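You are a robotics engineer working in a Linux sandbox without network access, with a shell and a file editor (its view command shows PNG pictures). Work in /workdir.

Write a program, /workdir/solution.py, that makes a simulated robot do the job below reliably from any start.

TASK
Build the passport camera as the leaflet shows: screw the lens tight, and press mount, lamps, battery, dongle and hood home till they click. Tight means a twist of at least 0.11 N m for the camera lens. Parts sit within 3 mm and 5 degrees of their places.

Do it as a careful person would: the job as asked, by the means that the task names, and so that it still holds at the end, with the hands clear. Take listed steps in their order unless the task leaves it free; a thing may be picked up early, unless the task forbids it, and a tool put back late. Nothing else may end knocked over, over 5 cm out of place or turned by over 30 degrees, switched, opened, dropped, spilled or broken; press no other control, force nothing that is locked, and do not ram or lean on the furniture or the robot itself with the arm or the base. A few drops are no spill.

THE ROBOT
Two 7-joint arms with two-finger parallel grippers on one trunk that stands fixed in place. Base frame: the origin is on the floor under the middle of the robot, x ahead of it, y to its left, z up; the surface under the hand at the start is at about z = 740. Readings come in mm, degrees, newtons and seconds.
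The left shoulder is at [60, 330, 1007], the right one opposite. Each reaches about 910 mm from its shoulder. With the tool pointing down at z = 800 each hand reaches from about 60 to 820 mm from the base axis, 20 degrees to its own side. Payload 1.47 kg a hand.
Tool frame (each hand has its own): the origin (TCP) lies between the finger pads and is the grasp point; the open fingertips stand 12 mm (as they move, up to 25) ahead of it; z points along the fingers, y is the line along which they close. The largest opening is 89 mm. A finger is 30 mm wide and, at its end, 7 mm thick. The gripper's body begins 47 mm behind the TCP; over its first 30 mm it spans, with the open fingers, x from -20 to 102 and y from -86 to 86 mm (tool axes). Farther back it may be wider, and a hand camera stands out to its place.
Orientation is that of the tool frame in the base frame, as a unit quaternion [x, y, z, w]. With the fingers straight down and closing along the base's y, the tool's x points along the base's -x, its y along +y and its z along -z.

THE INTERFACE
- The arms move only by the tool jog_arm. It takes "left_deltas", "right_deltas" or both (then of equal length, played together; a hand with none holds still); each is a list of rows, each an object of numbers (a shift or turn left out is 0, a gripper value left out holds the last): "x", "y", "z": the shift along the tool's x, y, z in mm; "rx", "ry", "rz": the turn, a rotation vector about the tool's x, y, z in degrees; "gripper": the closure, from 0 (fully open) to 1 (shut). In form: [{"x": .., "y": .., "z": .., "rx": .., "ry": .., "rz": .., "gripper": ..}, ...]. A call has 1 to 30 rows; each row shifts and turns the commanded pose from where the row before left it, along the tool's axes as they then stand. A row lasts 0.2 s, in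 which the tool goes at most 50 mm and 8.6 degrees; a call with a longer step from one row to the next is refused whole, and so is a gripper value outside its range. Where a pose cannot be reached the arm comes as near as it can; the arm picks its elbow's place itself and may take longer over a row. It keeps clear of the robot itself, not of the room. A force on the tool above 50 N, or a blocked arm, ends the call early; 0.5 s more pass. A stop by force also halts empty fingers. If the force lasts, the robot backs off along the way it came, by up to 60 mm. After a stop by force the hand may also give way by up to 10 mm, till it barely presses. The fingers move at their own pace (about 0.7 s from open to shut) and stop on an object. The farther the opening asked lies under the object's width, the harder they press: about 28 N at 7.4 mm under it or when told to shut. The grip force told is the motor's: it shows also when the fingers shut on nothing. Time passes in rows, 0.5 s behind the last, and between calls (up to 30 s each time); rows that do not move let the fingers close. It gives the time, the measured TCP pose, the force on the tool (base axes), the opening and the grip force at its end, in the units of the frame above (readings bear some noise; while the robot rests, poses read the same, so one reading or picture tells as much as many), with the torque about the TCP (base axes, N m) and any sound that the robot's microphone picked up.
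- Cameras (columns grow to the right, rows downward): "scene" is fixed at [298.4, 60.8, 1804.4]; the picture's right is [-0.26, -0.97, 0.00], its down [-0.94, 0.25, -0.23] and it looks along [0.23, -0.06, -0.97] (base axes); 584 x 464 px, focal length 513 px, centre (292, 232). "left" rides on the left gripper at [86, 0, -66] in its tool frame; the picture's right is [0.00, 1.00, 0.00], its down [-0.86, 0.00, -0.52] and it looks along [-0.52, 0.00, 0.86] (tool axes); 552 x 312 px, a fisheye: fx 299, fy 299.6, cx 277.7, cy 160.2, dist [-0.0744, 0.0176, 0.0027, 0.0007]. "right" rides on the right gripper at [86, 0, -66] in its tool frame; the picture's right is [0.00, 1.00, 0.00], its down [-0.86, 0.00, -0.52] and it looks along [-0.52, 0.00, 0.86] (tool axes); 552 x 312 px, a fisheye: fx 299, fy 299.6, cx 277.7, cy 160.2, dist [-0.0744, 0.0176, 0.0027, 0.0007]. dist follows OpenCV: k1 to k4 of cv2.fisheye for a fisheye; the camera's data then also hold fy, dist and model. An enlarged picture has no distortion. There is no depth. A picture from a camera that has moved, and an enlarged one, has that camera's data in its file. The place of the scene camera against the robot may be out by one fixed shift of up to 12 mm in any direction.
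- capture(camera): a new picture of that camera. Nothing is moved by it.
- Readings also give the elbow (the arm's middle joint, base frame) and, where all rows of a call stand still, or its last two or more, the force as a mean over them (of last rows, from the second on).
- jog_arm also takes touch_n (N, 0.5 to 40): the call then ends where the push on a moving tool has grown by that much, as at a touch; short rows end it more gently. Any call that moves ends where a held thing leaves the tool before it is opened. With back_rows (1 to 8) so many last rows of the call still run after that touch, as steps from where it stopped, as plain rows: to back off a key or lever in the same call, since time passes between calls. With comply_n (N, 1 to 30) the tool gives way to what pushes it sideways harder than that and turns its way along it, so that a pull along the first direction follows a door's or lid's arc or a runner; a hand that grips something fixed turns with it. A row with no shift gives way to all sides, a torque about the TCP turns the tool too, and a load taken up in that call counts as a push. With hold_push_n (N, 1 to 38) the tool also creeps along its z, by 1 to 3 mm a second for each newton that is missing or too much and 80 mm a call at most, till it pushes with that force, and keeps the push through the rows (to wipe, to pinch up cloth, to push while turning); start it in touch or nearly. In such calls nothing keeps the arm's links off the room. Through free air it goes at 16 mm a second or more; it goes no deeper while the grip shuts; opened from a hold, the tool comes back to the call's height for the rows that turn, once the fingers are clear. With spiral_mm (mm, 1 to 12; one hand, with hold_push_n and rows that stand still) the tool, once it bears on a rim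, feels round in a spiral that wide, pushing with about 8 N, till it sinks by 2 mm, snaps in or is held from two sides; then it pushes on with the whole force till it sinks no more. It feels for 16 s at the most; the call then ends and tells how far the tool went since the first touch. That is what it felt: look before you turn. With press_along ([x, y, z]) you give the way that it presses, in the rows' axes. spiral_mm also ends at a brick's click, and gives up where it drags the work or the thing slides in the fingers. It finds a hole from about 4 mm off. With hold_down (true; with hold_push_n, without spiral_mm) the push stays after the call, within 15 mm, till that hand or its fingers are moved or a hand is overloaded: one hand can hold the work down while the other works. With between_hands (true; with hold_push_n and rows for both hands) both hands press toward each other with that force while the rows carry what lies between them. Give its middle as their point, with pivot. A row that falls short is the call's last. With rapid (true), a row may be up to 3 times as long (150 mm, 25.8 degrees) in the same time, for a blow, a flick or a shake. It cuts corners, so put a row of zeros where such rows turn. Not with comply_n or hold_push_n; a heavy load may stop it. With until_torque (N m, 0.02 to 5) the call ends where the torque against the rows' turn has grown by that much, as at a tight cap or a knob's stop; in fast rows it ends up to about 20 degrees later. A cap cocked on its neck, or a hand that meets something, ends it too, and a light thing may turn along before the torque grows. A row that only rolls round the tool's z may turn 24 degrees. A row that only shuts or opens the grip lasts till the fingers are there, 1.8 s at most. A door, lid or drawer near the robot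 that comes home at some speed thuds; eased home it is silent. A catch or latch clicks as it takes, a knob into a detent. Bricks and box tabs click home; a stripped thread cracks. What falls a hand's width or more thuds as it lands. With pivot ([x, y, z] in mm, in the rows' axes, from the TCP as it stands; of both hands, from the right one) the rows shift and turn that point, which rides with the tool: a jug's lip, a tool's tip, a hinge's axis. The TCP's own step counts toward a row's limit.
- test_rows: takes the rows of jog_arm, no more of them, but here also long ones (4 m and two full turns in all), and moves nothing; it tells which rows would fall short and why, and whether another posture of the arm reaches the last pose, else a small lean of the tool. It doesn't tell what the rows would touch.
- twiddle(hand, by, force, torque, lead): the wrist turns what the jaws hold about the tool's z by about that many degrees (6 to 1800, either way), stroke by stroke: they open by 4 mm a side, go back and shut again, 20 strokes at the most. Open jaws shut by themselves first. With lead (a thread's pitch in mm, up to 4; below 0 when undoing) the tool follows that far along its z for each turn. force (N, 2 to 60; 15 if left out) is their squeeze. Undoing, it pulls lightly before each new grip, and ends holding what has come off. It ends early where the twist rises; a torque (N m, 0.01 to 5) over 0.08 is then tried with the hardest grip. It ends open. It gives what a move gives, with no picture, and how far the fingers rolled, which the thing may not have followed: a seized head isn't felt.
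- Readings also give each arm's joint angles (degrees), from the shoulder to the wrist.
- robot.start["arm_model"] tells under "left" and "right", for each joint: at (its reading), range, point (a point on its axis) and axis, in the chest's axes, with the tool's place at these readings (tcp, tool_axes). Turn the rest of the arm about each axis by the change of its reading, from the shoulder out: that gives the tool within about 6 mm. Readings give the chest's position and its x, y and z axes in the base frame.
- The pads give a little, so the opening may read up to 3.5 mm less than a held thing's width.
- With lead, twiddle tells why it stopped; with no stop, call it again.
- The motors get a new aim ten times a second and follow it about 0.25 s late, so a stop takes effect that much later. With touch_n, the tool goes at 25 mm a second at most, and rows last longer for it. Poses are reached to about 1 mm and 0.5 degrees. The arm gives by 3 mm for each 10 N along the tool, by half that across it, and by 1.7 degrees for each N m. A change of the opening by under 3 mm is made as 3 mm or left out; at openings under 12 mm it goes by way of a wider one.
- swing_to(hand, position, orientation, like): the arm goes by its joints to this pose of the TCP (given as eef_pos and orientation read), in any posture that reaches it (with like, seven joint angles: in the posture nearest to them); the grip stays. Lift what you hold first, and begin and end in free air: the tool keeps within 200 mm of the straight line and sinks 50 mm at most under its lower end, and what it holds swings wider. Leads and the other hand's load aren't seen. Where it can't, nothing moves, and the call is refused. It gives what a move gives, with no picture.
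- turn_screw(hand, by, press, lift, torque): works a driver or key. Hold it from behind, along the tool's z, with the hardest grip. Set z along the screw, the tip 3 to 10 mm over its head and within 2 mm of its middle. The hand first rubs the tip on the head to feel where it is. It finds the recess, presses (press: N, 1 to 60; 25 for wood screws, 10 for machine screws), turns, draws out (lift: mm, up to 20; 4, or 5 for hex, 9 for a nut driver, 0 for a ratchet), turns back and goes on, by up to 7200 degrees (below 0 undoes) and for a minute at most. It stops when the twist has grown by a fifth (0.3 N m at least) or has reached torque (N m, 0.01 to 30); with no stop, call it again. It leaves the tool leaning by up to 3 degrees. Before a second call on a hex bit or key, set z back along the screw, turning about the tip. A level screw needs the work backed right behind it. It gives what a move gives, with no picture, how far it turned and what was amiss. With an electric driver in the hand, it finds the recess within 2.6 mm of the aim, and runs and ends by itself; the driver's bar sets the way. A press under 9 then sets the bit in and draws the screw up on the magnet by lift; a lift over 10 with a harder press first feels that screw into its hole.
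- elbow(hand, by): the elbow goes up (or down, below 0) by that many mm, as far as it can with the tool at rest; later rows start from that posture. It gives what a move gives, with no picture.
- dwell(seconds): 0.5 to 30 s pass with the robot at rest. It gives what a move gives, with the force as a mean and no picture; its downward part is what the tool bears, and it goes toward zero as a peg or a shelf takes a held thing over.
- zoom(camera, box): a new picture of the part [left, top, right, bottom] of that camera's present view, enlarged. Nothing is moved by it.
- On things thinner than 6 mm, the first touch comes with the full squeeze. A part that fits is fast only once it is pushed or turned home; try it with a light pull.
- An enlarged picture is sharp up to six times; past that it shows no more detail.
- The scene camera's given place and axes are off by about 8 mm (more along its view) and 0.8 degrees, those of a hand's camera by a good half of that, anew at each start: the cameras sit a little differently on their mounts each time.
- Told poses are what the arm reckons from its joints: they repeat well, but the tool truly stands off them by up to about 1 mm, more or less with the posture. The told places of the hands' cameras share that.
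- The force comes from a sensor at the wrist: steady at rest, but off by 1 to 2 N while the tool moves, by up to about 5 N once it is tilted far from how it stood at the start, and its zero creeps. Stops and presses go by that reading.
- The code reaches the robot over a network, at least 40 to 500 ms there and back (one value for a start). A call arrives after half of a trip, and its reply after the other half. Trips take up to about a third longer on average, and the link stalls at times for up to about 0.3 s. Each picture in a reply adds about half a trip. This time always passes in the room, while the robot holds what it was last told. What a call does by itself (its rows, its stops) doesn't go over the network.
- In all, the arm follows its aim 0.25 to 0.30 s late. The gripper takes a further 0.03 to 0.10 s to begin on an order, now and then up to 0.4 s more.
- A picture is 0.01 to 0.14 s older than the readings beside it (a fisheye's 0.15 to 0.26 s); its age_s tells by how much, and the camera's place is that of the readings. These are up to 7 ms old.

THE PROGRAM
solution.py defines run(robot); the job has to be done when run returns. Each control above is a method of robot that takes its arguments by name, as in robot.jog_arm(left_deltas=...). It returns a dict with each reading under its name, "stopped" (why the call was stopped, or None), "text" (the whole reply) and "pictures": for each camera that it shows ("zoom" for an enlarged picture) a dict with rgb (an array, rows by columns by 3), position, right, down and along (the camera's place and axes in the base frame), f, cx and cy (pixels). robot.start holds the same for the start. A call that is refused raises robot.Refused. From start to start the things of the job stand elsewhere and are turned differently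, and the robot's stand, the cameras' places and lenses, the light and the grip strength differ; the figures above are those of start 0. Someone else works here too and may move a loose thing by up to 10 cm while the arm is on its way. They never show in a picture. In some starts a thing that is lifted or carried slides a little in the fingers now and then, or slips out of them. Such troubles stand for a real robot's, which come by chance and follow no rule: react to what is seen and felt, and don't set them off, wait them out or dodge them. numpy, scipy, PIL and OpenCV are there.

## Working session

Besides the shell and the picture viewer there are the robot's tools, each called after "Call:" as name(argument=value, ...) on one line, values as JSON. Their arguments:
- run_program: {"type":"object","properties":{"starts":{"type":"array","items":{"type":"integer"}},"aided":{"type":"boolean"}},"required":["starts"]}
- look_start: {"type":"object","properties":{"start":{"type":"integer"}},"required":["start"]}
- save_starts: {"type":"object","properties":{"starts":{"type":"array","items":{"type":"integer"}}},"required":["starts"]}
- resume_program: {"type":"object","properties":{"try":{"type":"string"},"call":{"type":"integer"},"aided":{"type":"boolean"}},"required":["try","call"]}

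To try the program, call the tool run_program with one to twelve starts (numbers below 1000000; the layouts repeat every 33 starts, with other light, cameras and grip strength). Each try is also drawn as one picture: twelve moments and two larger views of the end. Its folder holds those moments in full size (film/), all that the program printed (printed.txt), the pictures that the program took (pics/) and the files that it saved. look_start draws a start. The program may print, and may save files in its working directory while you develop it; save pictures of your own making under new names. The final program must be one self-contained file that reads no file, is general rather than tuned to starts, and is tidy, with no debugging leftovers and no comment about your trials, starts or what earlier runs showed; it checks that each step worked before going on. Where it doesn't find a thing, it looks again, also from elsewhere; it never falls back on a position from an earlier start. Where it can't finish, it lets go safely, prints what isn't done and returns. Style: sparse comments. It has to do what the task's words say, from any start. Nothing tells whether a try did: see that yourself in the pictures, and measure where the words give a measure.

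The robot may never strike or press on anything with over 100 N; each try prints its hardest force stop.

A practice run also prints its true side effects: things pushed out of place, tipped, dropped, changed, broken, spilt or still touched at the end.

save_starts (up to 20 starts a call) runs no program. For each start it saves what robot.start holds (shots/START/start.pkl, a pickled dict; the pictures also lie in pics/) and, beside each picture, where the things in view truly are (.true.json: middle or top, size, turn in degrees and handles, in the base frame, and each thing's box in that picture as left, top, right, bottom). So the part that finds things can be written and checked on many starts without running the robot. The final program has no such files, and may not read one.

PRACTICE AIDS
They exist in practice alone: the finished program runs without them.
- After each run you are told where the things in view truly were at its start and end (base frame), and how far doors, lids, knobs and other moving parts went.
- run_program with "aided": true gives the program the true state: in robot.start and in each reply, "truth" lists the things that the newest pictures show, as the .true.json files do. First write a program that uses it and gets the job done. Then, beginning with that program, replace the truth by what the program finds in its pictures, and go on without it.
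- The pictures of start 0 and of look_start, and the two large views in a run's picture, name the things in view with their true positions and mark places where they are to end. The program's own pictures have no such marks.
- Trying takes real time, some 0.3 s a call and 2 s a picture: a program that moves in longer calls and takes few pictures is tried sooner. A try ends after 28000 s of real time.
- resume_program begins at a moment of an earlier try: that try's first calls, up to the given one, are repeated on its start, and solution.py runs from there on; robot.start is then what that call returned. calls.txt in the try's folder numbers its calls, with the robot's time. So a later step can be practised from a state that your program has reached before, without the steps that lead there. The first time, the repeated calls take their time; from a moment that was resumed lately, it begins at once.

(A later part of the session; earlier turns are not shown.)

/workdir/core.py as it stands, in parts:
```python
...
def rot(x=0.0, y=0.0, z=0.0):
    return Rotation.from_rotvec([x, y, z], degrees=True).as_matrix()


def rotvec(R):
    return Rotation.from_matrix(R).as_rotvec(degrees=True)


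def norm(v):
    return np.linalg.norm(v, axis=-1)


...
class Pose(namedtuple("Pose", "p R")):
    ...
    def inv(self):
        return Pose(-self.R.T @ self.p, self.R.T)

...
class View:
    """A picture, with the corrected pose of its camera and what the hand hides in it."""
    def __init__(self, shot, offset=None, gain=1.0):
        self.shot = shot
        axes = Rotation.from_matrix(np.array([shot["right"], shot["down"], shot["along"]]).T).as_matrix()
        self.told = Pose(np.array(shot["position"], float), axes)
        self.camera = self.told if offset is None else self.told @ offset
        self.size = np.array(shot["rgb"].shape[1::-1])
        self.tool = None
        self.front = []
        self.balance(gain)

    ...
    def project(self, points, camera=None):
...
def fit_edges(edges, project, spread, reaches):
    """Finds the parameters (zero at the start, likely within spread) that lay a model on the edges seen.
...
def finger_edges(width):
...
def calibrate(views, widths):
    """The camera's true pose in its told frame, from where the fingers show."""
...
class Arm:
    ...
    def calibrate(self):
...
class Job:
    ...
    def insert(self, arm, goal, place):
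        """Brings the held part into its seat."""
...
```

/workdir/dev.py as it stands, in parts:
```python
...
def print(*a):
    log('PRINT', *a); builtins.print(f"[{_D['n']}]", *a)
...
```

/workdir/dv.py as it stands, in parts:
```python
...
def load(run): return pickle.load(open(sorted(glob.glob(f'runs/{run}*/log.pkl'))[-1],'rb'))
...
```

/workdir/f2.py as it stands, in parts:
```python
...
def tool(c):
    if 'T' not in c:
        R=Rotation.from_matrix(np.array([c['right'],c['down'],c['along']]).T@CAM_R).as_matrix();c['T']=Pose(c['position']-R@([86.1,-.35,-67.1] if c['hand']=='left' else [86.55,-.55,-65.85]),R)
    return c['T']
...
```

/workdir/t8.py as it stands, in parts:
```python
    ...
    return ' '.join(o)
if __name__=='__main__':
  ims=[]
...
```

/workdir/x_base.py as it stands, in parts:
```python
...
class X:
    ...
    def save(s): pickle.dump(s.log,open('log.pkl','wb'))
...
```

Call:
run_program(starts=[20,21,22,23,24])

```text
start 20: the program ran to its end; ended at 927 s after 444 calls; force stops 0; side effects: none; picture: runs/054_start20/film.png
truly, at the start (base frame, mm): camera housing middle [616.0, 146.0, 760.0], turned -86.0 degrees; sensor board middle [623.0, 314.0, 756.0], turned -86.0 degrees; lens filter middle [725.0, 384.0, 745.0], turned 54.0 degrees; lens mount middle [452.0, 270.0, 747.0], turned -137.0 degrees; camera lens middle [892.0, 421.0, 762.0], turned 12.0 degrees; lens hood middle [742.0, 473.0, 752.0], turned 171.0 degrees; iris emitter middle [536.0, -27.0, 750.0], turned 139.0 degrees; flash pod middle [458.0, 123.0, 750.0], turned 62.0 degrees; flash pod middle [600.0, -54.0, 750.0], turned -72.0 degrees; flash pod middle [546.0, -202.0, 750.0], turned 149.0 degrees; iris emitter middle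 [559.0, -316.0, 750.0], turned -117.0 degrees; flash pod middle [651.0, -12.0, 750.0], turned -95.0 degrees; flash pod middle [754.0, -266.0, 750.0], turned 145.0 degrees; flash pod middle [715.0, -82.0, 750.0], turned 43.0 degrees; camera battery middle [631.0, -159.0, 751.0], turned -111.0 degrees; signing dongle middle [546.0, -82.0, 746.0], turned 7.0 degrees
truly, at the end (base frame, mm): camera housing middle [616.0, 146.0, 760.0], turned -86.0 degrees; sensor board middle [613.0, 176.0, 772.0], turned -86.0 degrees; lens filter middle [613.0, 175.0, 783.0], turned 40.0 degrees; lens mount middle [614.0, 176.0, 777.0], turned -86.0 degrees; camera lens middle [614.0, 176.0, 801.0], turned -2.0 degrees; lens hood middle [614.0, 176.0, 827.0], turned 139.0 degrees; iris emitter middle [609.0, 235.0, 777.0], turned -175.0 degrees; flash pod middle [554.0, 171.0, 777.0], turned 77.0 degrees; flash pod middle [574.0, 130.0, 777.0], turned -57.0 degrees; flash pod middle [568.0, 215.0, 777.0], turned 178.0 degrees; iris emitter middle [618.0, 116.0, 777.0], turned -72.0 degrees; flash pod middle [653.0, 221.0, 777.0], turned -65.0 degrees; flash pod middle [673.0, 180.0, 777.0], turned 175.0 degrees; flash pod middle [659.0, 136.0, 777.0], turned 57.0 degrees; camera battery middle [652.0, 60.0, 777.0], turned -86.0 degrees; signing dongle middle [577.0, 54.0, 788.0], turned 94.0 degrees
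Looking again: the fingers missed the filter
The camera is built.

start 21: the program ran to its end; ended at 1029 s after 445 calls; force stops 0; side effects: none; picture: runs/054_start21/film.png
truly, at the start (base frame, mm): camera housing middle [648.0, 0.0, 760.0], turned -106.0 degrees; sensor board middle [584.0, 186.0, 756.0], turned -82.0 degrees; lens filter middle [715.0, 232.0, 745.0], turned 152.0 degrees; lens mount middle [406.0, 261.0, 747.0], turned -138.0 degrees; camera lens middle [487.0, 143.0, 762.0], turned 56.0 degrees; lens hood middle [701.0, 346.0, 752.0], turned -74.0 degrees; iris emitter middle [526.0, -463.0, 750.0], turned 92.0 degrees; flash pod middle [454.0, -139.0, 750.0], turned -175.0 degrees; flash pod middle [704.0, -320.0, 750.0], turned 172.0 degrees; flash pod middle [495.0, -186.0, 750.0], turned -75.0 degrees; iris emitter middle [805.0, -335.0, 750.0], turned -29.0 degrees; flash pod middle [491.0, 1.0, 750.0], turned -165.0 degrees; flash pod middle [774.0, -386.0, 750.0], turned -30.0 degrees; flash pod middle [601.0, -227.0, 750.0], turned 158.0 degrees; camera battery middle [522.0, -363.0, 751.0], turned 52.0 degrees; signing dongle middle [688.0, -200.0, 746.0], turned 111.0 degrees
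truly, at the end (base frame, mm): camera housing middle [648.0, 1.0, 760.0], turned -106.0 degrees; sensor board middle [656.0, 29.0, 772.0], turned -106.0 degrees; lens filter middle [655.0, 30.0, 783.0], turned 93.0 degrees; lens mount middle [656.0, 29.0, 777.0], turned -106.0 degrees; camera lens middle [656.0, 29.0, 801.0], turned 56.0 degrees; lens hood middle [656.0, 29.0, 827.0], turned -103.0 degrees; iris emitter middle [640.0, -28.0, 777.0], turned 136.0 degrees; flash pod middle [598.0, 46.0, 777.0], turned -160.0 degrees; flash pod middle [708.0, 59.0, 777.0], turned -83.0 degrees; flash pod middle [627.0, 82.0, 777.0], turned -59.0 degrees; iris emitter middle [672.0, 87.0, 777.0], turned 15.0 degrees; flash pod middle [604.0, 0.0, 777.0], turned -180.0 degrees; flash pod middle [714.0, 13.0, 777.0], turned -1.0 degrees; flash pod middle [685.0, -23.0, 777.0], turned 173.0 degrees; camera battery middle [653.0, -92.0, 777.0], turned 74.0 degrees; signing dongle middle [580.0, -72.0, 788.0], turned 74.0 degrees
The camera is built.

start 22: the program ran to its end; ended at 1115 s after 520 calls; force stops 0; side effects: none; picture: runs/054_start22/film.png
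truly, at the start (base frame, mm): camera housing middle [550.0, 34.0, 760.0], turned 47.0 degrees; sensor board middle [644.0, 217.0, 756.0], turned -90.0 degrees; lens filter middle [846.0, 342.0, 745.0], turned 167.0 degrees; lens mount middle [741.0, 205.0, 747.0], turned 32.0 degrees; camera lens middle [570.0, 256.0, 762.0], turned -146.0 degrees; lens hood middle [620.0, 380.0, 752.0], turned -114.0 degrees; iris emitter middle [598.0, -138.0, 750.0], turned 125.0 degrees; flash pod middle [782.0, 9.0, 750.0], turned -19.0 degrees; flash pod middle [664.0, -180.0, 750.0], turned -20.0 degrees; flash pod middle [706.0, -204.0, 750.0], turned -156.0 degrees; iris emitter middle [437.0, -284.0, 750.0], turned 126.0 degrees; flash pod middle [714.0, -16.0, 750.0], turned 70.0 degrees; flash pod middle [788.0, -174.0, 750.0], turned 122.0 degrees; flash pod middle [580.0, -222.0, 750.0], turned 93.0 degrees; camera battery middle [696.0, -412.0, 751.0], turned 36.0 degrees; signing dongle middle [729.0, -88.0, 746.0], turned 93.0 degrees
truly, at the end (base frame, mm): camera housing middle [550.0, 34.0, 760.0], turned 47.0 degrees; sensor board middle [529.0, 12.0, 772.0], turned -133.0 degrees; lens filter middle [529.0, 12.0, 783.0], turned 123.0 degrees; lens mount middle [529.0, 12.0, 777.0], turned 47.0 degrees; camera lens middle [529.0, 12.0, 801.0], turned -175.0 degrees; lens hood middle [529.0, 12.0, 827.0], turned -164.0 degrees; iris emitter middle [570.0, 56.0, 777.0], turned 140.0 degrees; flash pod middle [573.0, -29.0, 777.0], turned -4.0 degrees; flash pod middle [485.0, 53.0, 777.0], turned 11.0 degrees; flash pod middle [527.0, 72.0, 777.0], turned -124.0 degrees; iris emitter middle [488.0, -32.0, 777.0], turned 158.0 degrees; flash pod middle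 [531.0, -48.0, 777.0], turned 71.0 degrees; flash pod middle [589.0, 14.0, 777.0], turned 122.0 degrees; flash pod middle [469.0, 10.0, 777.0], turned 123.0 degrees; camera battery middle [588.0, 119.0, 777.0], turned 47.0 degrees; signing dongle middle [643.0, 67.0, 788.0], turned 47.0 degrees
Looking again: the battery is not where it was
The camera is built.

start 23: the program ran to its end; ended at 943 s after 422 calls; force stops 1, the hardest at 50 N; side effects: none; picture: runs/054_start23/film.png
truly, at the start (base frame, mm): camera housing middle [634.0, 110.0, 760.0], turned -90.0 degrees; sensor board middle [622.0, 345.0, 756.0], turned -64.0 degrees; lens filter middle [475.0, 48.0, 745.0], turned 10.0 degrees; lens mount middle [730.0, 297.0, 747.0], turned 61.0 degrees; camera lens middle [719.0, 400.0, 762.0], turned 22.0 degrees; lens hood middle [559.0, 543.0, 752.0], turned -47.0 degrees; iris emitter middle [757.0, -184.0, 750.0], turned -127.0 degrees; flash pod middle [552.0, -191.0, 750.0], turned 82.0 degrees; flash pod middle [750.0, 46.0, 750.0], turned -135.0 degrees; flash pod middle [723.0, -223.0, 750.0], turned -7.0 degrees; iris emitter middle [666.0, -69.0, 750.0], turned -94.0 degrees; flash pod middle [747.0, 174.0, 750.0], turned 124.0 degrees; flash pod middle [522.0, -135.0, 750.0], turned -97.0 degrees; flash pod middle [476.0, 160.0, 750.0], turned 89.0 degrees; camera battery middle [515.0, -288.0, 751.0], turned 113.0 degrees; signing dongle middle [744.0, 110.0, 746.0], turned 148.0 degrees
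truly, at the end (base frame, mm): camera housing middle [634.0, 110.0, 760.0], turned -90.0 degrees; sensor board middle [634.0, 140.0, 772.0], turned -90.0 degrees; lens filter middle [634.0, 141.0, 783.0], turned 29.0 degrees; lens mount middle [634.0, 140.0, 777.0], turned 90.0 degrees; camera lens middle [634.0, 140.0, 801.0], turned -3.0 degrees; lens hood middle [634.0, 140.0, 827.0], turned -90.0 degrees; iris emitter middle [634.0, 80.0, 777.0], turned -96.0 degrees; flash pod middle [592.0, 183.0, 777.0], turned 112.0 degrees; flash pod middle [694.0, 140.0, 777.0], turned -135.0 degrees; flash pod middle [677.0, 98.0, 777.0], turned 67.0 degrees; iris emitter middle [634.0, 200.0, 777.0], turned -79.0 degrees; flash pod middle [677.0, 182.0, 777.0], turned 124.0 degrees; flash pod middle [592.0, 98.0, 777.0], turned -66.0 degrees; flash pod middle [574.0, 140.0, 777.0], turned 59.0 degrees; camera battery middle [664.0, 22.0, 777.0], turned 90.0 degrees; signing dongle middle [589.0, 22.0, 788.0], turned 90.0 degrees
The camera is built.

start 24: the program ran to its end; ended at 872 s after 450 calls; force stops 1, the hardest at 50 N; side effects: none; picture: runs/054_start24/film.png
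truly, at the start (base frame, mm): camera housing middle [660.0, 14.0, 760.0], turned -89.0 degrees; sensor board middle [590.0, 233.0, 756.0], turned -104.0 degrees; lens filter middle [502.0, 242.0, 745.0], turned -40.0 degrees; lens mount middle [724.0, 402.0, 747.0], turned -60.0 degrees; camera lens middle [690.0, 208.0, 762.0], turned 137.0 degrees; lens hood middle [796.0, 282.0, 752.0], turned 24.0 degrees; iris emitter middle [467.0, -45.0, 750.0], turned 43.0 degrees; flash pod middle [567.0, -423.0, 750.0], turned 162.0 degrees; flash pod middle [815.0, -350.0, 750.0], turned -49.0 degrees; flash pod middle [626.0, -261.0, 750.0], turned -97.0 degrees; iris emitter middle [507.0, -404.0, 750.0], turned -167.0 degrees; flash pod middle [495.0, 15.0, 750.0], turned 66.0 degrees; flash pod middle [725.0, -204.0, 750.0], turned -38.0 degrees; flash pod middle [570.0, -323.0, 750.0], turned 153.0 degrees; camera battery middle [391.0, -196.0, 751.0], turned -85.0 degrees; signing dongle middle [610.0, -177.0, 746.0], turned 175.0 degrees
truly, at the end (base frame, mm): camera housing middle [660.0, 14.0, 760.0], turned -90.0 degrees; sensor board middle [660.0, 44.0, 772.0], turned -89.0 degrees; lens filter middle [659.0, 44.0, 783.0], turned -56.0 degrees; lens mount middle [660.0, 44.0, 777.0], turned -89.0 degrees; camera lens middle [660.0, 44.0, 801.0], turned 113.0 degrees; lens hood middle [660.0, 44.0, 827.0], turned 9.0 degrees; iris emitter middle [659.0, 104.0, 777.0], turned 43.0 degrees; flash pod middle [617.0, 86.0, 777.0], turned -154.0 degrees; flash pod middle [720.0, 45.0, 777.0], turned -16.0 degrees; flash pod middle [702.0, 87.0, 777.0], turned -56.0 degrees; iris emitter middle [660.0, -16.0, 777.0], turned -138.0 degrees; flash pod middle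 [600.0, 44.0, 777.0], turned 65.0 degrees; flash pod middle [702.0, 2.0, 777.0], turned -23.0 degrees; flash pod middle [617.0, 2.0, 777.0], turned -178.0 degrees; camera battery middle [690.0, -74.0, 777.0], turned -90.0 degrees; signing dongle middle [615.0, -74.0, 788.0], turned 91.0 degrees
The camera is built.
```

```bash
cd /workdir && md5sum solution.py && ls runs | tail -6 && ls runs/054_start24 runs/054_start24/film
```

```text
be8ed225a895f3ded19c2f3df323c098  solution.py
053_start12
054_start20
054_start21
054_start22
054_start23
054_start24
runs/054_start24:
calls.txt
film
film.png
pics
printed.txt
solution.py

runs/054_start24/film:
00_0s.png
01_43s.png
02_78s.png
03_117s.png
04_150s.png
05_211s.png
06_266s.png
07_368s.png
08_458s.png
09_639s.png
10_748s.png
11_872s.png
```

View /workdir/runs/054_start24/film.png

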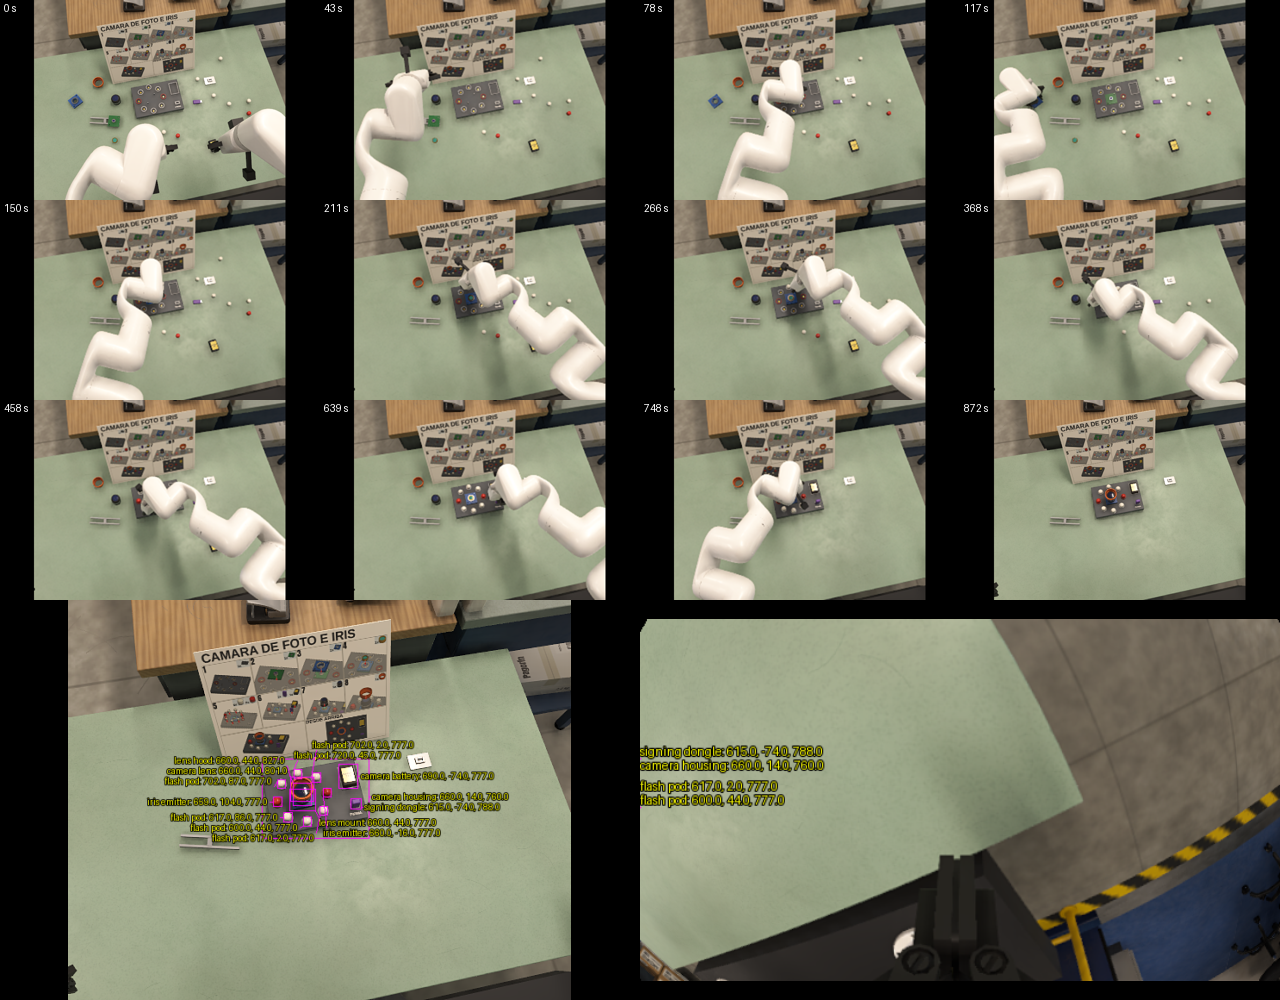

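```bash
cd /workdir && md5sum solution.py
```

```text
be8ed225a895f3ded19c2f3df323c098  solution.py
```

Call:
run_program(starts=[25,26,27,28,29])

```text
start 25: the program ran to its end; ended at 940 s after 472 calls; force stops 1, the hardest at 50 N; side effects: none; picture: runs/055_start25/film.png
truly, at the start (base frame, mm): camera housing middle [659.0, -33.0, 760.0], turned -84.0 degrees; sensor board middle [482.0, 96.0, 756.0], turned -119.0 degrees; lens filter middle [682.0, 145.0, 745.0], turned 47.0 degrees; lens mount middle [649.0, 228.0, 747.0], turned -43.0 degrees; camera lens middle [687.0, 327.0, 762.0], turned 165.0 degrees; lens hood middle [542.0, 331.0, 752.0], turned -11.0 degrees; iris emitter middle [459.0, 1.0, 750.0], turned -76.0 degrees; flash pod middle [623.0, -320.0, 750.0], turned -145.0 degrees; flash pod middle [672.0, -265.0, 750.0], turned -177.0 degrees; flash pod middle [441.0, -98.0, 750.0], turned -98.0 degrees; iris emitter middle [783.0, -258.0, 750.0], turned -29.0 degrees; flash pod middle [623.0, -216.0, 750.0], turned 49.0 degrees; flash pod middle [705.0, -208.0, 750.0], turned -173.0 degrees; flash pod middle [420.0, 23.0, 750.0], turned -120.0 degrees; camera battery middle [474.0, -223.0, 751.0], turned 149.0 degrees; signing dongle middle [691.0, -325.0, 749.0], turned 82.0 degrees
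truly, at the end (base frame, mm): camera housing middle [659.0, -33.0, 760.0], turned -84.0 degrees; sensor board middle [656.0, -3.0, 772.0], turned -84.0 degrees; lens filter middle [655.0, -3.0, 783.0], turned 36.0 degrees; lens mount middle [655.0, -3.0, 777.0], turned -82.0 degrees; camera lens middle [655.0, -3.0, 800.0], turned 141.0 degrees; lens hood middle [655.0, -3.0, 827.0], turned -40.0 degrees; iris emitter middle [649.0, 57.0, 777.0], turned -75.0 degrees; flash pod middle [693.0, 44.0, 777.0], turned -116.0 degrees; flash pod middle [702.0, -41.0, 777.0], turned -146.0 degrees; flash pod middle [609.0, 35.0, 777.0], turned -99.0 degrees; iris emitter middle [662.0, -63.0, 777.0], turned -15.0 degrees; flash pod middle [618.0, -50.0, 777.0], turned 65.0 degrees; flash pod middle [715.0, 3.0, 777.0], turned -158.0 degrees; flash pod middle [596.0, -9.0, 777.0], turned -136.0 degrees; camera battery middle [698.0, -117.0, 777.0], turned 96.0 degrees; signing dongle middle [623.0, -125.0, 788.0], turned 96.0 degrees
Looking again: there was no room to take the dongle
The camera is built.

start 26: the program ran to its end; ended at 889 s after 431 calls; force stops 0; side effects: none; picture: runs/055_start26/film.png
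truly, at the start (base frame, mm): camera housing middle [649.0, -118.0, 760.0], turned 0.0 degrees; sensor board middle [674.0, 250.0, 756.0], turned -115.0 degrees; lens filter middle [559.0, 127.0, 745.0], turned 73.0 degrees; lens mount middle [582.0, 223.0, 747.0], turned -22.0 degrees; camera lens middle [675.0, 165.0, 762.0], turned -10.0 degrees; lens hood middle [490.0, 191.0, 752.0], turned 12.0 degrees; iris emitter middle [628.0, 83.0, 750.0], turned 34.0 degrees; flash pod middle [434.0, -239.0, 750.0], turned -41.0 degrees; flash pod middle [584.0, -291.0, 750.0], turned -1.0 degrees; flash pod middle [393.0, -35.0, 750.0], turned 171.0 degrees; iris emitter middle [506.0, -232.0, 750.0], turned -101.0 degrees; flash pod middle [457.0, -65.0, 750.0], turned -30.0 degrees; flash pod middle [638.0, -420.0, 750.0], turned -82.0 degrees; flash pod middle [486.0, -118.0, 750.0], turned 46.0 degrees; camera battery middle [751.0, -389.0, 751.0], turned -72.0 degrees; signing dongle middle [541.0, -354.0, 746.0], turned -174.0 degrees
truly, at the end (base frame, mm): camera housing middle [649.0, -118.0, 760.0], turned 0.0 degrees; sensor board middle [619.0, -118.0, 772.0], turned -180.0 degrees; lens filter middle [619.0, -117.0, 783.0], turned 48.0 degrees; lens mount middle [619.0, -118.0, 777.0], turned 2.0 degrees; camera lens middle [619.0, -118.0, 800.0], turned -49.0 degrees; lens hood middle [619.0, -118.0, 827.0], turned -15.0 degrees; iris emitter middle [679.0, -118.0, 777.0], turned 20.0 degrees; flash pod middle [577.0, -161.0, 777.0], turned -41.0 degrees; flash pod middle [661.0, -75.0, 777.0], turned 15.0 degrees; flash pod middle [576.0, -76.0, 777.0], turned 156.0 degrees; iris emitter middle [559.0, -118.0, 777.0], turned -86.0 degrees;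 flash pod middle [619.0, -58.0, 777.0], turned -45.0 degrees; flash pod middle [661.0, -160.0, 777.0], turned -52.0 degrees; flash pod middle [619.0, -178.0, 777.0], turned 15.0 degrees; camera battery middle [737.0, -88.0, 777.0], turned 0.0 degrees; signing dongle middle [737.0, -163.0, 788.0], turned 180.0 degrees
Looking again: the filter is not where it was
The camera is built.

start 27: the program ran to its end; ended at 85 s after 74 calls; force stops 0; side effects: none; picture: runs/055_start27/film.png
truly, at the start (base frame, mm): camera housing middle [598.0, -71.0, 760.0], turned -84.0 degrees; sensor board middle [565.0, 118.0, 756.0], turned -95.0 degrees; lens filter middle [643.0, 114.0, 745.0], turned -76.0 degrees; lens mount middle [814.0, 321.0, 747.0], turned -151.0 degrees; camera lens middle [498.0, 192.0, 762.0], turned -145.0 degrees; lens hood middle [715.0, 106.0, 752.0], turned -44.0 degrees; iris emitter middle [740.0, -307.0, 750.0], turned 18.0 degrees; flash pod middle [516.0, -279.0, 750.0], turned 100.0 degrees; flash pod middle [818.0, -396.0, 750.0], turned -165.0 degrees; flash pod middle [596.0, -450.0, 750.0], turned -30.0 degrees; iris emitter middle [609.0, -264.0, 750.0], turned 14.0 degrees; flash pod middle [535.0, -396.0, 750.0], turned 176.0 degrees; flash pod middle [415.0, -455.0, 750.0], turned -169.0 degrees; flash pod middle [644.0, -342.0, 750.0], turned -178.0 degrees; camera battery middle [727.0, -251.0, 751.0], turned 119.0 degrees; signing dongle middle [566.0, -339.0, 746.0], turned 55.0 degrees
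truly, at the end (base frame, mm): camera housing middle [598.0, -71.0, 760.0], turned -84.0 degrees; sensor board middle [565.0, 118.0, 756.0], turned -95.0 degrees; lens filter middle [643.0, 114.0, 745.0], turned -76.0 degrees; lens mount middle [814.0, 321.0, 747.0], turned -151.0 degrees; camera lens middle [498.0, 192.0, 762.0], turned -145.0 degrees; lens hood middle [715.0, 106.0, 752.0], turned -44.0 degrees; iris emitter middle [740.0, -307.0, 750.0], turned 18.0 degrees; flash pod middle [516.0, -279.0, 750.0], turned 100.0 degrees; flash pod middle [818.0, -396.0, 750.0], turned -165.0 degrees; flash pod middle [596.0, -450.0, 750.0], turned -30.0 degrees; iris emitter middle [609.0, -264.0, 750.0], turned 14.0 degrees; flash pod middle [535.0, -396.0, 750.0], turned 176.0 degrees; flash pod middle [415.0, -455.0, 750.0], turned -169.0 degrees; flash pod middle [644.0, -342.0, 750.0], turned -178.0 degrees; camera battery middle [727.0, -251.0, 751.0], turned 119.0 degrees; signing dongle middle [566.0, -339.0, 746.0], turned 55.0 degrees
Looking again: the right camera does not show the fingers clearly
Looking again: the right camera does not show the fingers clearly
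Looking again: the right camera does not show the fingers clearly
Looking again: the right camera does not show the fingers clearly
Looking again: the right camera does not show the fingers clearly
Looking again: the right camera does not show the fingers clearly
Looking again: the right camera does not show the fingers clearly
Not done: fit the board, fit the mount, fit the filter, fit the emitter, fit the pod, fit the pod, fit the pod, fit the emitter, fit the pod, fit the pod, fit the pod, fit the battery, fit the dongle, fit the lens, fit the hood

start 28: the program ran to its end; ended at 952 s after 487 calls; force stops 0; side effects: none; picture: runs/055_start28/film.png
truly, at the start (base frame, mm): camera housing middle [607.0, 120.0, 760.0], turned -92.0 degrees; sensor board middle [561.0, 329.0, 756.0], turned -107.0 degrees; lens filter middle [686.0, 274.0, 745.0], turned 95.0 degrees; lens mount middle [485.0, 429.0, 747.0], turned -143.0 degrees; camera lens middle [739.0, 430.0, 762.0], turned -58.0 degrees; lens hood middle [440.0, 311.0, 752.0], turned 174.0 degrees; iris emitter middle [574.0, -64.0, 750.0], turned -31.0 degrees; flash pod middle [474.0, -296.0, 750.0], turned 106.0 degrees; flash pod middle [646.0, -59.0, 750.0], turned -175.0 degrees; flash pod middle [551.0, -290.0, 750.0], turned 3.0 degrees; iris emitter middle [742.0, -4.0, 750.0], turned 162.0 degrees; flash pod middle [704.0, -56.0, 750.0], turned -85.0 degrees; flash pod middle [440.0, 160.0, 750.0], turned 146.0 degrees; flash pod middle [684.0, -289.0, 750.0], turned 100.0 degrees; camera battery middle [540.0, -167.0, 751.0], turned 31.0 degrees; signing dongle middle [861.0, -150.0, 746.0], turned 68.0 degrees
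truly, at the end (base frame, mm): camera housing middle [608.0, 120.0, 760.0], turned -92.0 degrees; sensor board middle [608.0, 151.0, 772.0], turned -92.0 degrees; lens filter middle [608.0, 151.0, 783.0], turned 79.0 degrees; lens mount middle [609.0, 150.0, 777.0], turned -92.0 degrees; camera lens middle [609.0, 150.0, 801.0], turned -87.0 degrees; lens hood middle [609.0, 150.0, 827.0], turned 160.0 degrees; iris emitter middle [606.0, 90.0, 777.0], turned -15.0 degrees; flash pod middle [565.0, 109.0, 777.0], turned 135.0 degrees; flash pod middle [649.0, 106.0, 777.0], turned -160.0 degrees; flash pod middle [568.0, 194.0, 777.0], turned 49.0 degrees; iris emitter middle [611.0, 210.0, 777.0], turned -168.0 degrees; flash pod middle [669.0, 148.0, 777.0], turned -70.0 degrees; flash pod middle [549.0, 152.0, 777.0], turned 146.0 degrees; flash pod middle [652.0, 191.0, 777.0], turned 129.0 degrees; camera battery middle [634.0, 31.0, 777.0], turned 88.0 degrees; signing dongle middle [559.0, 34.0, 788.0], turned 88.0 degrees
Looking again: there was no room to take the dongle
The camera is built.

start 29: the program ran to its end; ended at 1039 s after 498 calls; force stops 0; side effects: none; picture: runs/055_start29/film.png
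truly, at the start (base frame, mm): camera housing middle [669.0, 61.0, 760.0], turned 95.0 degrees; sensor board middle [587.0, 277.0, 756.0], turned -78.0 degrees; lens filter middle [805.0, 482.0, 745.0], turned 70.0 degrees; lens mount middle [839.0, 482.0, 752.0], turned 83.0 degrees; camera lens middle [681.0, 368.0, 762.0], turned 115.0 degrees; lens hood middle [474.0, 264.0, 752.0], turned -113.0 degrees; iris emitter middle [477.0, 53.0, 750.0], turned -36.0 degrees; flash pod middle [425.0, -44.0, 750.0], turned -110.0 degrees; flash pod middle [542.0, -87.0, 750.0], turned -174.0 degrees; flash pod middle [572.0, -285.0, 750.0], turned -50.0 degrees; iris emitter middle [488.0, -217.0, 750.0], turned -177.0 degrees; flash pod middle [678.0, 217.0, 750.0], turned 96.0 degrees; flash pod middle [465.0, -333.0, 750.0], turned -110.0 degrees; flash pod middle [495.0, 3.0, 750.0], turned 16.0 degrees; camera battery middle [650.0, -131.0, 751.0], turned 37.0 degrees; signing dongle middle [577.0, -207.0, 746.0], turned -25.0 degrees
truly, at the end (base frame, mm): camera housing middle [669.0, 61.0, 760.0], turned 95.0 degrees; sensor board middle [671.0, 31.0, 772.0], turned -85.0 degrees; lens filter middle [671.0, 31.0, 783.0], turned 26.0 degrees; lens mount middle [672.0, 31.0, 777.0], turned 95.0 degrees; camera lens middle [672.0, 31.0, 801.0], turned 91.0 degrees; lens hood middle [672.0, 31.0, 827.0], turned -127.0 degrees; iris emitter middle [667.0, 91.0, 777.0], turned -8.0 degrees; flash pod middle [626.0, 70.0, 777.0], turned -110.0 degrees; flash pod middle [717.0, -8.0, 777.0], turned -173.0 degrees; flash pod middle [612.0, 26.0, 777.0], turned -59.0 degrees; iris emitter middle [677.0, -29.0, 777.0], turned -177.0 degrees; flash pod middle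 [731.0, 36.0, 777.0], turned 81.0 degrees; flash pod middle [633.0, -15.0, 777.0], turned -80.0 degrees; flash pod middle [710.0, 77.0, 777.0], turned 30.0 degrees; camera battery middle [632.0, 146.0, 777.0], turned 95.0 degrees; signing dongle middle [706.0, 152.0, 788.0], turned 95.0 degrees
Looking again: the part slipped out of the fingers
The camera is built.
```

```bash
cd /workdir && head -24 runs/055_start27/calls.txt | tr '\n' ';'; ls runs/055_start27/pics | head -60 | tr '\n' ' '; ls *.py
```

```text
1 1.2 s dwell;2 2.5 s dwell;3 5.9 s swing_to;4 10.4 s swing_to;5 12.2 s dwell;6 12.5 s capture;7 12.9 s zoom;8 13.3 s zoom;9 15.2 s jog_arm;10 16.5 s dwell;11 16.8 s zoom;12 18.7 s jog_arm;13 20.5 s dwell;14 20.8 s capture;15 21.2 s zoom;16 21.6 s zoom;17 23.3 s jog_arm;18 24.6 s dwell;19 24.9 s zoom;20 26.5 s jog_arm;21 27.8 s swing_to;22 29.6 s dwell;23 29.9 s capture;24 30.4 s zoom;000_left.json 000_left.png 000_right.json 000_right.png 000_scene.json 000_scene.png 008_left.json 008_left.png 009_zoom.json 009_zoom.png 010_zoom.json 010_zoom.png 013_zoom.json 013_zoom.png 017_right.json 017_right.png 018_zoom.json 018_zoom.png 019_zoom.json 019_zoom.png 023_zoom.json 023_zoom.png 028_right.json 028_right.png 029_zoom.json 029_zoom.png 030_zoom.json 030_zoom.png 033_zoom.json 033_zoom.png 038_right.json 038_right.png 039_zoom.json 039_zoom.png 040_zoom.json 040_zoom.png 044_zoom.json 044_zoom.png 049_right.json 049_right.png 050_zoom.json 050_zoom.png 051_zoom.json 051_zoom.png 055_zoom.json 055_zoom.png 060_right.json 060_right.png 061_zoom.json 061_zoom.png 062_zoom.json 062_zoom.png 065_zoom.json 065_zoom.png 070_right.json 070_right.png 071_zoom.json 071_zoom.png 072_zoom.json 072_zoom.png col.py
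core.py
dev.py
dv.py
e1.py
e10.py
e11.py
e12.py
e13.py
e14.py
e15.py
e16.py
e17.py
e18.py
e19.py
e2.py
e20.py
e21.py
e3.py
e4.py
e5.py
e6.py
e7.py
e8.py
e9.py
ed.py
f1.py
f2.py
ins.py
lay.py
mkres.py
mont.py
rect.py
res.py
rp.py
sh.py
solution.py
t1.py
t10.py
t11.py
t12.py
t13.py
t14.py
t15.py
t16.py
t17.py
t18.py
t19.py
t2.py
t20.py
t21.py
t22.py
t23.py
t24.py
t25.py
t26.py
t27.py
t28.py
t3.py
t30.py
t31.py
t32.py
t33.py
t34.py
t35.py
t36.py
t37.py
t38.py
t39.py
t4.py
t40.py
t5.py
t50.py
t6.py
t7.py
t8.py
t9.py
x_base.py
x_fit.py
```

```bash
cd /workdir && cat > v/cal.py <<'E'
import sys,json,glob,os
sys.path.insert(0,'/workdir')
from core import *
from PIL import Image
np.set_printoptions(precision=2,suppress=True,linewidth=200)
def shot(f):
    d=json.load(open(f[:-4]+'.json')); d['rgb']=np.array(Image.open(f).convert('RGB')); return d
def sets(run):
    fs=sorted(glob.glob(f'/workdir/runs/{run}/pics/*.png'))[3:]
    out=[]
    for i,f in enumerate(fs[:-3]):
        if 'zoom' not in f and all('zoom' in g for g in fs[i+1:i+4]):
            s=[shot(g) for g in fs[i:i+4]]
            if norm(np.subtract(s[0]['position'],s[3]['position']))<3: out.append((os.path.basename(f),s))
            else: break
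    return out
if __name__=='__main__':
    S=sets(sys.argv[1]); print([n for n,_ in S]); print({k:v for k,v in S[1][1][0].items() if k!='rgb'}); print({k:v for k,v in S[1][1][1].items() if k!='rgb'})
    rows=[]
    for n,s in S[:2]:
        rows.append(np.hstack([cv2.resize(x['rgb'],(400 if i else 500,300)) for i,x in enumerate(s)]))
    Image.fromarray(np.vstack(rows)).save('/workdir/v/cal27.png')
E
python v/cal.py 055_start27
```

```text
['008_left.png', '017_right.png', '028_right.png', '038_right.png', '049_right.png', '060_right.png', '070_right.png', '081_right.png']
{'position': [419.8, -229.5, 1181.3], 'right': [0.0033, -1.0, 0.0027], 'down': [-1.0, -0.0033, 0.0021], 'along': [-0.0021, -0.0027, -1.0], 'f': 299.0, 'cx': 277.7, 'cy': 160.2, 'fy': 299.6, 'dist': [-0.0744, 0.0176, 0.0027, 0.0007], 'model': 'fisheye', 'age_s': 0.188}
{'position': [419.8, -229.5, 1181.3], 'right': [0.0034, -1.0, 0.0027], 'down': [-1.0, -0.0034, 0.0021], 'along': [-0.0021, -0.0027, -1.0], 'f': 832.0, 'cx': -189.7, 'cy': -76.0, 'age_s': 0.197}
```

View /workdir/v/cal27.png

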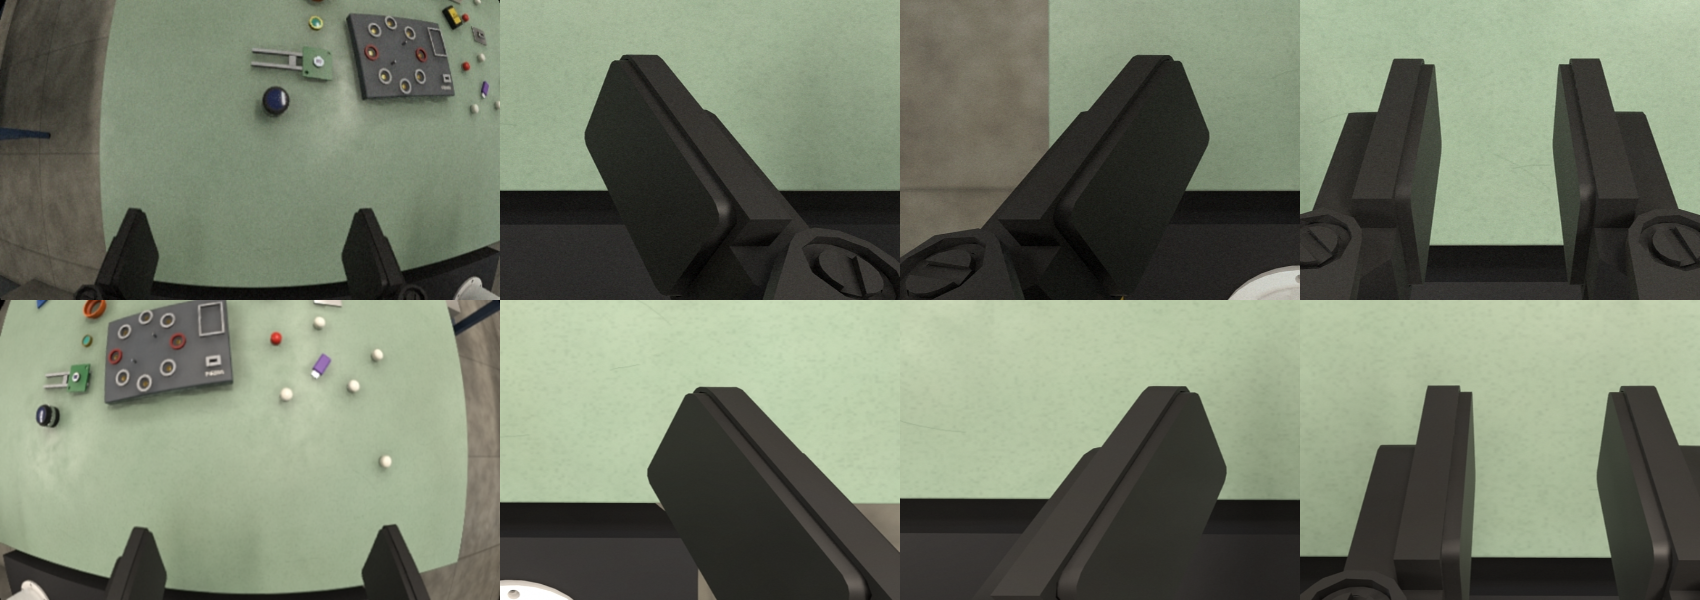

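```bash
cd /workdir && cat > v/cal2.py <<'E'
from cal import *
import core, pickle
MOUNT=Pose(np.array([86.,0,-66]), Rotation.from_matrix(np.array([[0,1,0],[-np.cos(np.radians(31)),0,-np.sin(np.radians(31))],[-np.sin(np.radians(31)),0,np.cos(np.radians(31))]]).T).as_matrix())
def views(s):
    vs=[View(x) for x in s[1:]]
    for v in vs: v.tool=v.told@MOUNT.inv()
    return vs
if __name__=='__main__':
  for run in sorted(glob.glob('/workdir/runs/05[045]_*')):
    run=os.path.basename(run)
    for n,s in sets(run)[:3 if '27' in run else 2]:
        o,sh=calibrate(views(s),[88.8,88.8,22])
        print(run,n,o.p,rotvec(o.R),round(sh,2),[round(x['f']) for x in s[1:]])
E
cd v && python cal2.py
```

```text
050_start1 008_left.png [ 2.79  3.66 -0.87] [-0.15 -0.31 -0.02] 0.64 [832, 826, 907]
050_start1 017_right.png [ 0.44 -4.06 -2.06] [0.1  0.17 0.54] 0.54 [819, 817, 901]
050_start12 008_left.png [-2.11 -1.93  1.47] [-0.04  0.31  0.12] 0.61 [828, 826, 907]
050_start12 017_right.png [-2.9  -0.26  8.41] [-0.   -0.02 -0.16] 0.57 [828, 826, 901]
050_start16 008_left.png [-3.38  4.69 -5.36] [-0.25  0.06 -0.19] 0.64 [837, 821, 913]
050_start16 017_right.png [-1.58 -0.59 -2.98] [-0.16 -0.02 -0.1 ] 0.63 [832, 831, 907]
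050_start5 008_left.png [-1.87  2.13 -5.29] [-0.26 -0.14  0.09] 0.54 [827, 830, 907]
050_start5 017_right.png [ 2.33  4.47 -3.05] [-0.31 -0.02 -0.16] 0.56 [819, 826, 907]
050_start7 008_left.png [ 3.38 -0.77  0.63] [-0.24  0.07 -0.21] 0.41 [827, 821, 907]
050_start7 017_right.png [1.48 0.78 4.48] [-0.28 -0.02  0.16] 0.6 [823, 826, 901]
054_start20 008_left.png [-1.5  -6.01 -7.37] [ 0.01 -0.2  -0.2 ] 0.6 [837, 821, 907]
054_start20 017_right.png [-1.12 -3.71  1.62] [-0.12  0.1  -0.29] 0.54 [828, 826, 907]
054_start21 008_left.png [ 0.34 -5.22  1.83] [0.01 0.08 0.41] 0.52 [832, 826, 907]
054_start21 017_right.png [-1.23  0.35  6.43] [-0.16  0.3  -0.11] 0.58 [823, 826, 901]
054_start22 008_left.png [0.72 4.6  3.  ] [ 0.13 -0.05 -0.11] 0.63 [832, 830, 907]
054_start22 017_right.png [-0.45  2.66 -2.15] [-0.25 -0.26  0.13] 0.63 [828, 826, 901]
054_start23 008_left.png [-2.29 -1.14 -3.86] [-0.22  0.2  -0.26] 0.63 [832, 826, 907]
054_start23 017_right.png [ 0.34 -2.05  2.44] [0.06 0.03 0.27] 0.63 [832, 821, 907]
054_start24 008_left.png [-0.34 -0.17  6.08] [-0.06 -0.15 -0.03] 0.61 [832, 826, 907]
054_start24 017_right.png [  2.18  -4.03 -10.74] [-0.15 -0.19  0.04] 0.64 [823, 822, 901]
055_start25 008_left.png [-0.03 -1.27 -4.97] [-0.17  0.32 -0.06] 0.64 [823, 826, 907]
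055_start25 017_right.png [ -1.32  -3.17 -11.6 ] [-0.24 -0.11 -0.51] 0.56 [814, 809, 895]
055_start26 008_left.png [ -2.86  -3.73 -10.61] [-0.15 -0.16 -0.36] 0.59 [823, 826, 907]
055_start26 017_right.png [ 0.2  -3.84  4.01] [ 0.4  -0.07 -0.07] 0.53 [814, 826, 901]
055_start27 008_left.png [ 0.63 -0.89 -2.18] [0.02 0.02 0.02] 0.64 [832, 830, 907]
055_start27 017_right.png [-6.48 -0.19 -0.12] [ 0.05 -0.08 -0.16] 0.12 [832, 822, 907]
055_start27 028_right.png [-5.85 -0.6  -0.36] [ 0.04 -0.12  0.15] 0.11 [823, 822, 907]
055_start28 008_left.png [ 2.5  -1.82 -7.86] [-0.22  0.02 -0.13] 0.57 [832, 821, 907]
055_start28 017_right.png [-0.62 -2.24 -5.54] [-0.19  0.17 -0.16] 0.64 [823, 826, 901]
055_start29 008_left.png [-3.75  2.27  3.71] [-0.17  0.09  0.21] 0.42 [827, 821, 907]
055_start29 017_right.png [-0.83  0.1   3.54] [-0.11 -0.13 -0.54] 0.63 [823, 822, 901]
```

```bash
cd /workdir && cat > v/cal3.py <<'E'
from cal2 import *
import time
def cal(views,widths,seed):
    def offset(x): return Pose(seed+x[:3], rot(*x[3:]))
    x,share=fit_edges(lambda x: [(v,*finger_edges(w)) for v,w in zip(views,widths)],
        lambda x,v,points: v.project(v.tool(points), v.told@offset(x)),
        np.array([4,4,4,.4,.4,.4]),[80,60,45,30,20,12,8,5,3,3])
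    return offset(x),share
for run,k in (('055_start27',1),('055_start27',2),('050_start7',0),('055_start29',0),('054_start21',0),('055_start26',1)):
    n,s=sets(run)[k]; print(run,n); t=time.time()
    for seed in [np.zeros(3),*(7*np.eye(3)),*(-7*np.eye(3))]:
        o,sh=cal(views(s),[88.8,88.8,22],seed); print('  ',seed,o.p,rotvec(o.R),round(sh,2))
    print('  t',time.time()-t)
E
cd v && python cal3.py
```

```text
055_start27 017_right.png
   [0. 0. 0.] [-6.48 -0.19 -0.12] [ 0.05 -0.08 -0.16] 0.12
   [7. 0. 0.] [5.25 2.49 1.87] [ 0.03 -0.04  0.02] 0.07
   [0. 7. 0.] [0.64 8.   2.25] [0.03 0.06 0.04] 0.06
   [0. 0. 7.] [-6.75 -5.13  8.72] [ 0.34  0.06 -0.14] 0.53
   [-7. -0. -0.] [-6.81 -5.11  8.72] [ 0.36  0.09 -0.15] 0.53
   [-0. -7. -0.] [-6.72 -5.17  8.72] [ 0.32  0.05 -0.14] 0.53
   [-0. -0. -7.] [-6.28  3.11 -6.83] [-0.03 -0.1   0.06] 0.06
  t 0.4733426570892334
055_start27 028_right.png
   [0. 0. 0.] [-5.85 -0.6  -0.36] [ 0.04 -0.12  0.15] 0.11
   [7. 0. 0.] [5.62 3.31 1.03] [ 0.01 -0.04  0.01] 0.07
   [0. 7. 0.] [ 0.04  8.85 -1.26] [-0.02  0.01  0.02] 0.06
   [0. 0. 7.] [-5.37 -5.43  8.38] [ 0.21 -0.5   0.1 ] 0.45
   [-7. -0. -0.] [-6.38 -5.06  8.29] [ 0.42 -0.09 -0.08] 0.36
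   [-0. -7. -0.] [-5.32 -5.49  8.41] [ 0.19 -0.51  0.12] 0.46
   [-0. -0. -7.] [-5.93  2.44 -5.54] [ 0.   -0.09  0.15] 0.07
  t 0.4436368942260742
050_start7 008_left.png
   [0. 0. 0.] [ 3.38 -0.77  0.63] [-0.24  0.07 -0.21] 0.41
   [7. 0. 0.] [ 4.17 -0.15  0.28] [ 0.06 -0.17 -0.  ] 0.43
   [0. 7. 0.] [ 3.35 -0.66  0.58] [-0.17  0.09 -0.22] 0.41
   [0. 0. 7.] [ 3.39 -0.82  0.66] [-0.27  0.07 -0.21] 0.39
   [-7. -0. -0.] [ 2.55 -0.57  0.4 ] [-0.13  0.39 -0.34] 0.47
   [-0. -7. -0.] [ 3.41 -0.9   0.68] [-0.32  0.06 -0.21] 0.41
   [-0. -0. -7.] [ 3.37 -0.73  0.61] [-0.22  0.08 -0.22] 0.42
  t 0.4405701160430908
055_start29 008_left.png
   [0. 0. 0.] [-3.75  2.27  3.71] [-0.17  0.09  0.21] 0.42
   [7. 0. 0.] [-2.69  2.35  3.95] [-0.05 -0.23  0.45] 0.43
   [0. 7. 0.] [-3.72  2.35  3.67] [-0.12  0.07  0.21] 0.42
   [0. 0. 7.] [-3.79  2.24  3.74] [-0.18  0.11  0.21] 0.43
   [-7. -0. -0.] [-3.92  2.25  3.75] [-0.18  0.17  0.2 ] 0.43
   [-0. -7. -0.] [-3.78  2.2   3.76] [-0.21  0.11  0.21] 0.43
   [-0. -0. -7.] [-3.72  2.31  3.68] [-0.15  0.08  0.21] 0.42
  t 0.4461996555328369
054_start21 008_left.png
   [0. 0. 0.] [ 0.34 -5.22  1.83] [0.01 0.08 0.41] 0.52
   [7. 0. 0.] [ 0.43 -5.21  1.82] [0.02 0.03 0.41] 0.51
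   [0. 7. 0.] [-0.28  5.46  0.16] [ 0.02 -0.03 -0.04] 0.04
   [0. 0. 7.] [ 0.31 -5.28  1.86] [-0.02  0.09  0.41] 0.52
   [-7. -0. -0.] [ 0.21 -5.24  1.86] [0.   0.14 0.4 ] 0.52
   [-0. -7. -0.] [ 0.31 -5.34  1.88] [-0.05  0.09  0.41] 0.52
   [-0. -0. -7.] [ 0.34 -5.19  1.81] [0.03 0.07 0.41] 0.52
  t 0.44153642654418945
055_start26 017_right.png
   [0. 0. 0.] [ 0.2  -3.84  4.01] [ 0.4  -0.07 -0.07] 0.53
   [7. 0. 0.] [ 0.33 -3.84  4.03] [ 0.4  -0.13 -0.06] 0.52
   [0. 7. 0.] [-0.94  7.47  1.09] [-0.   -0.05 -0.05] 0.04
   [0. 0. 7.] [ 0.21 -3.86  4.03] [ 0.38 -0.07 -0.07] 0.53
   [-7. -0. -0.] [ 0.08 -3.83  4.01] [ 0.4  -0.01 -0.08] 0.53
   [-0. -7. -0.] [ 0.2  -3.92  4.05] [ 0.35 -0.07 -0.07] 0.53
   [-0. -0. -7.] [ 0.24  1.41 -5.58] [ 0.01 -0.01  0.05] 0.1
  t 0.4579427242279053
```

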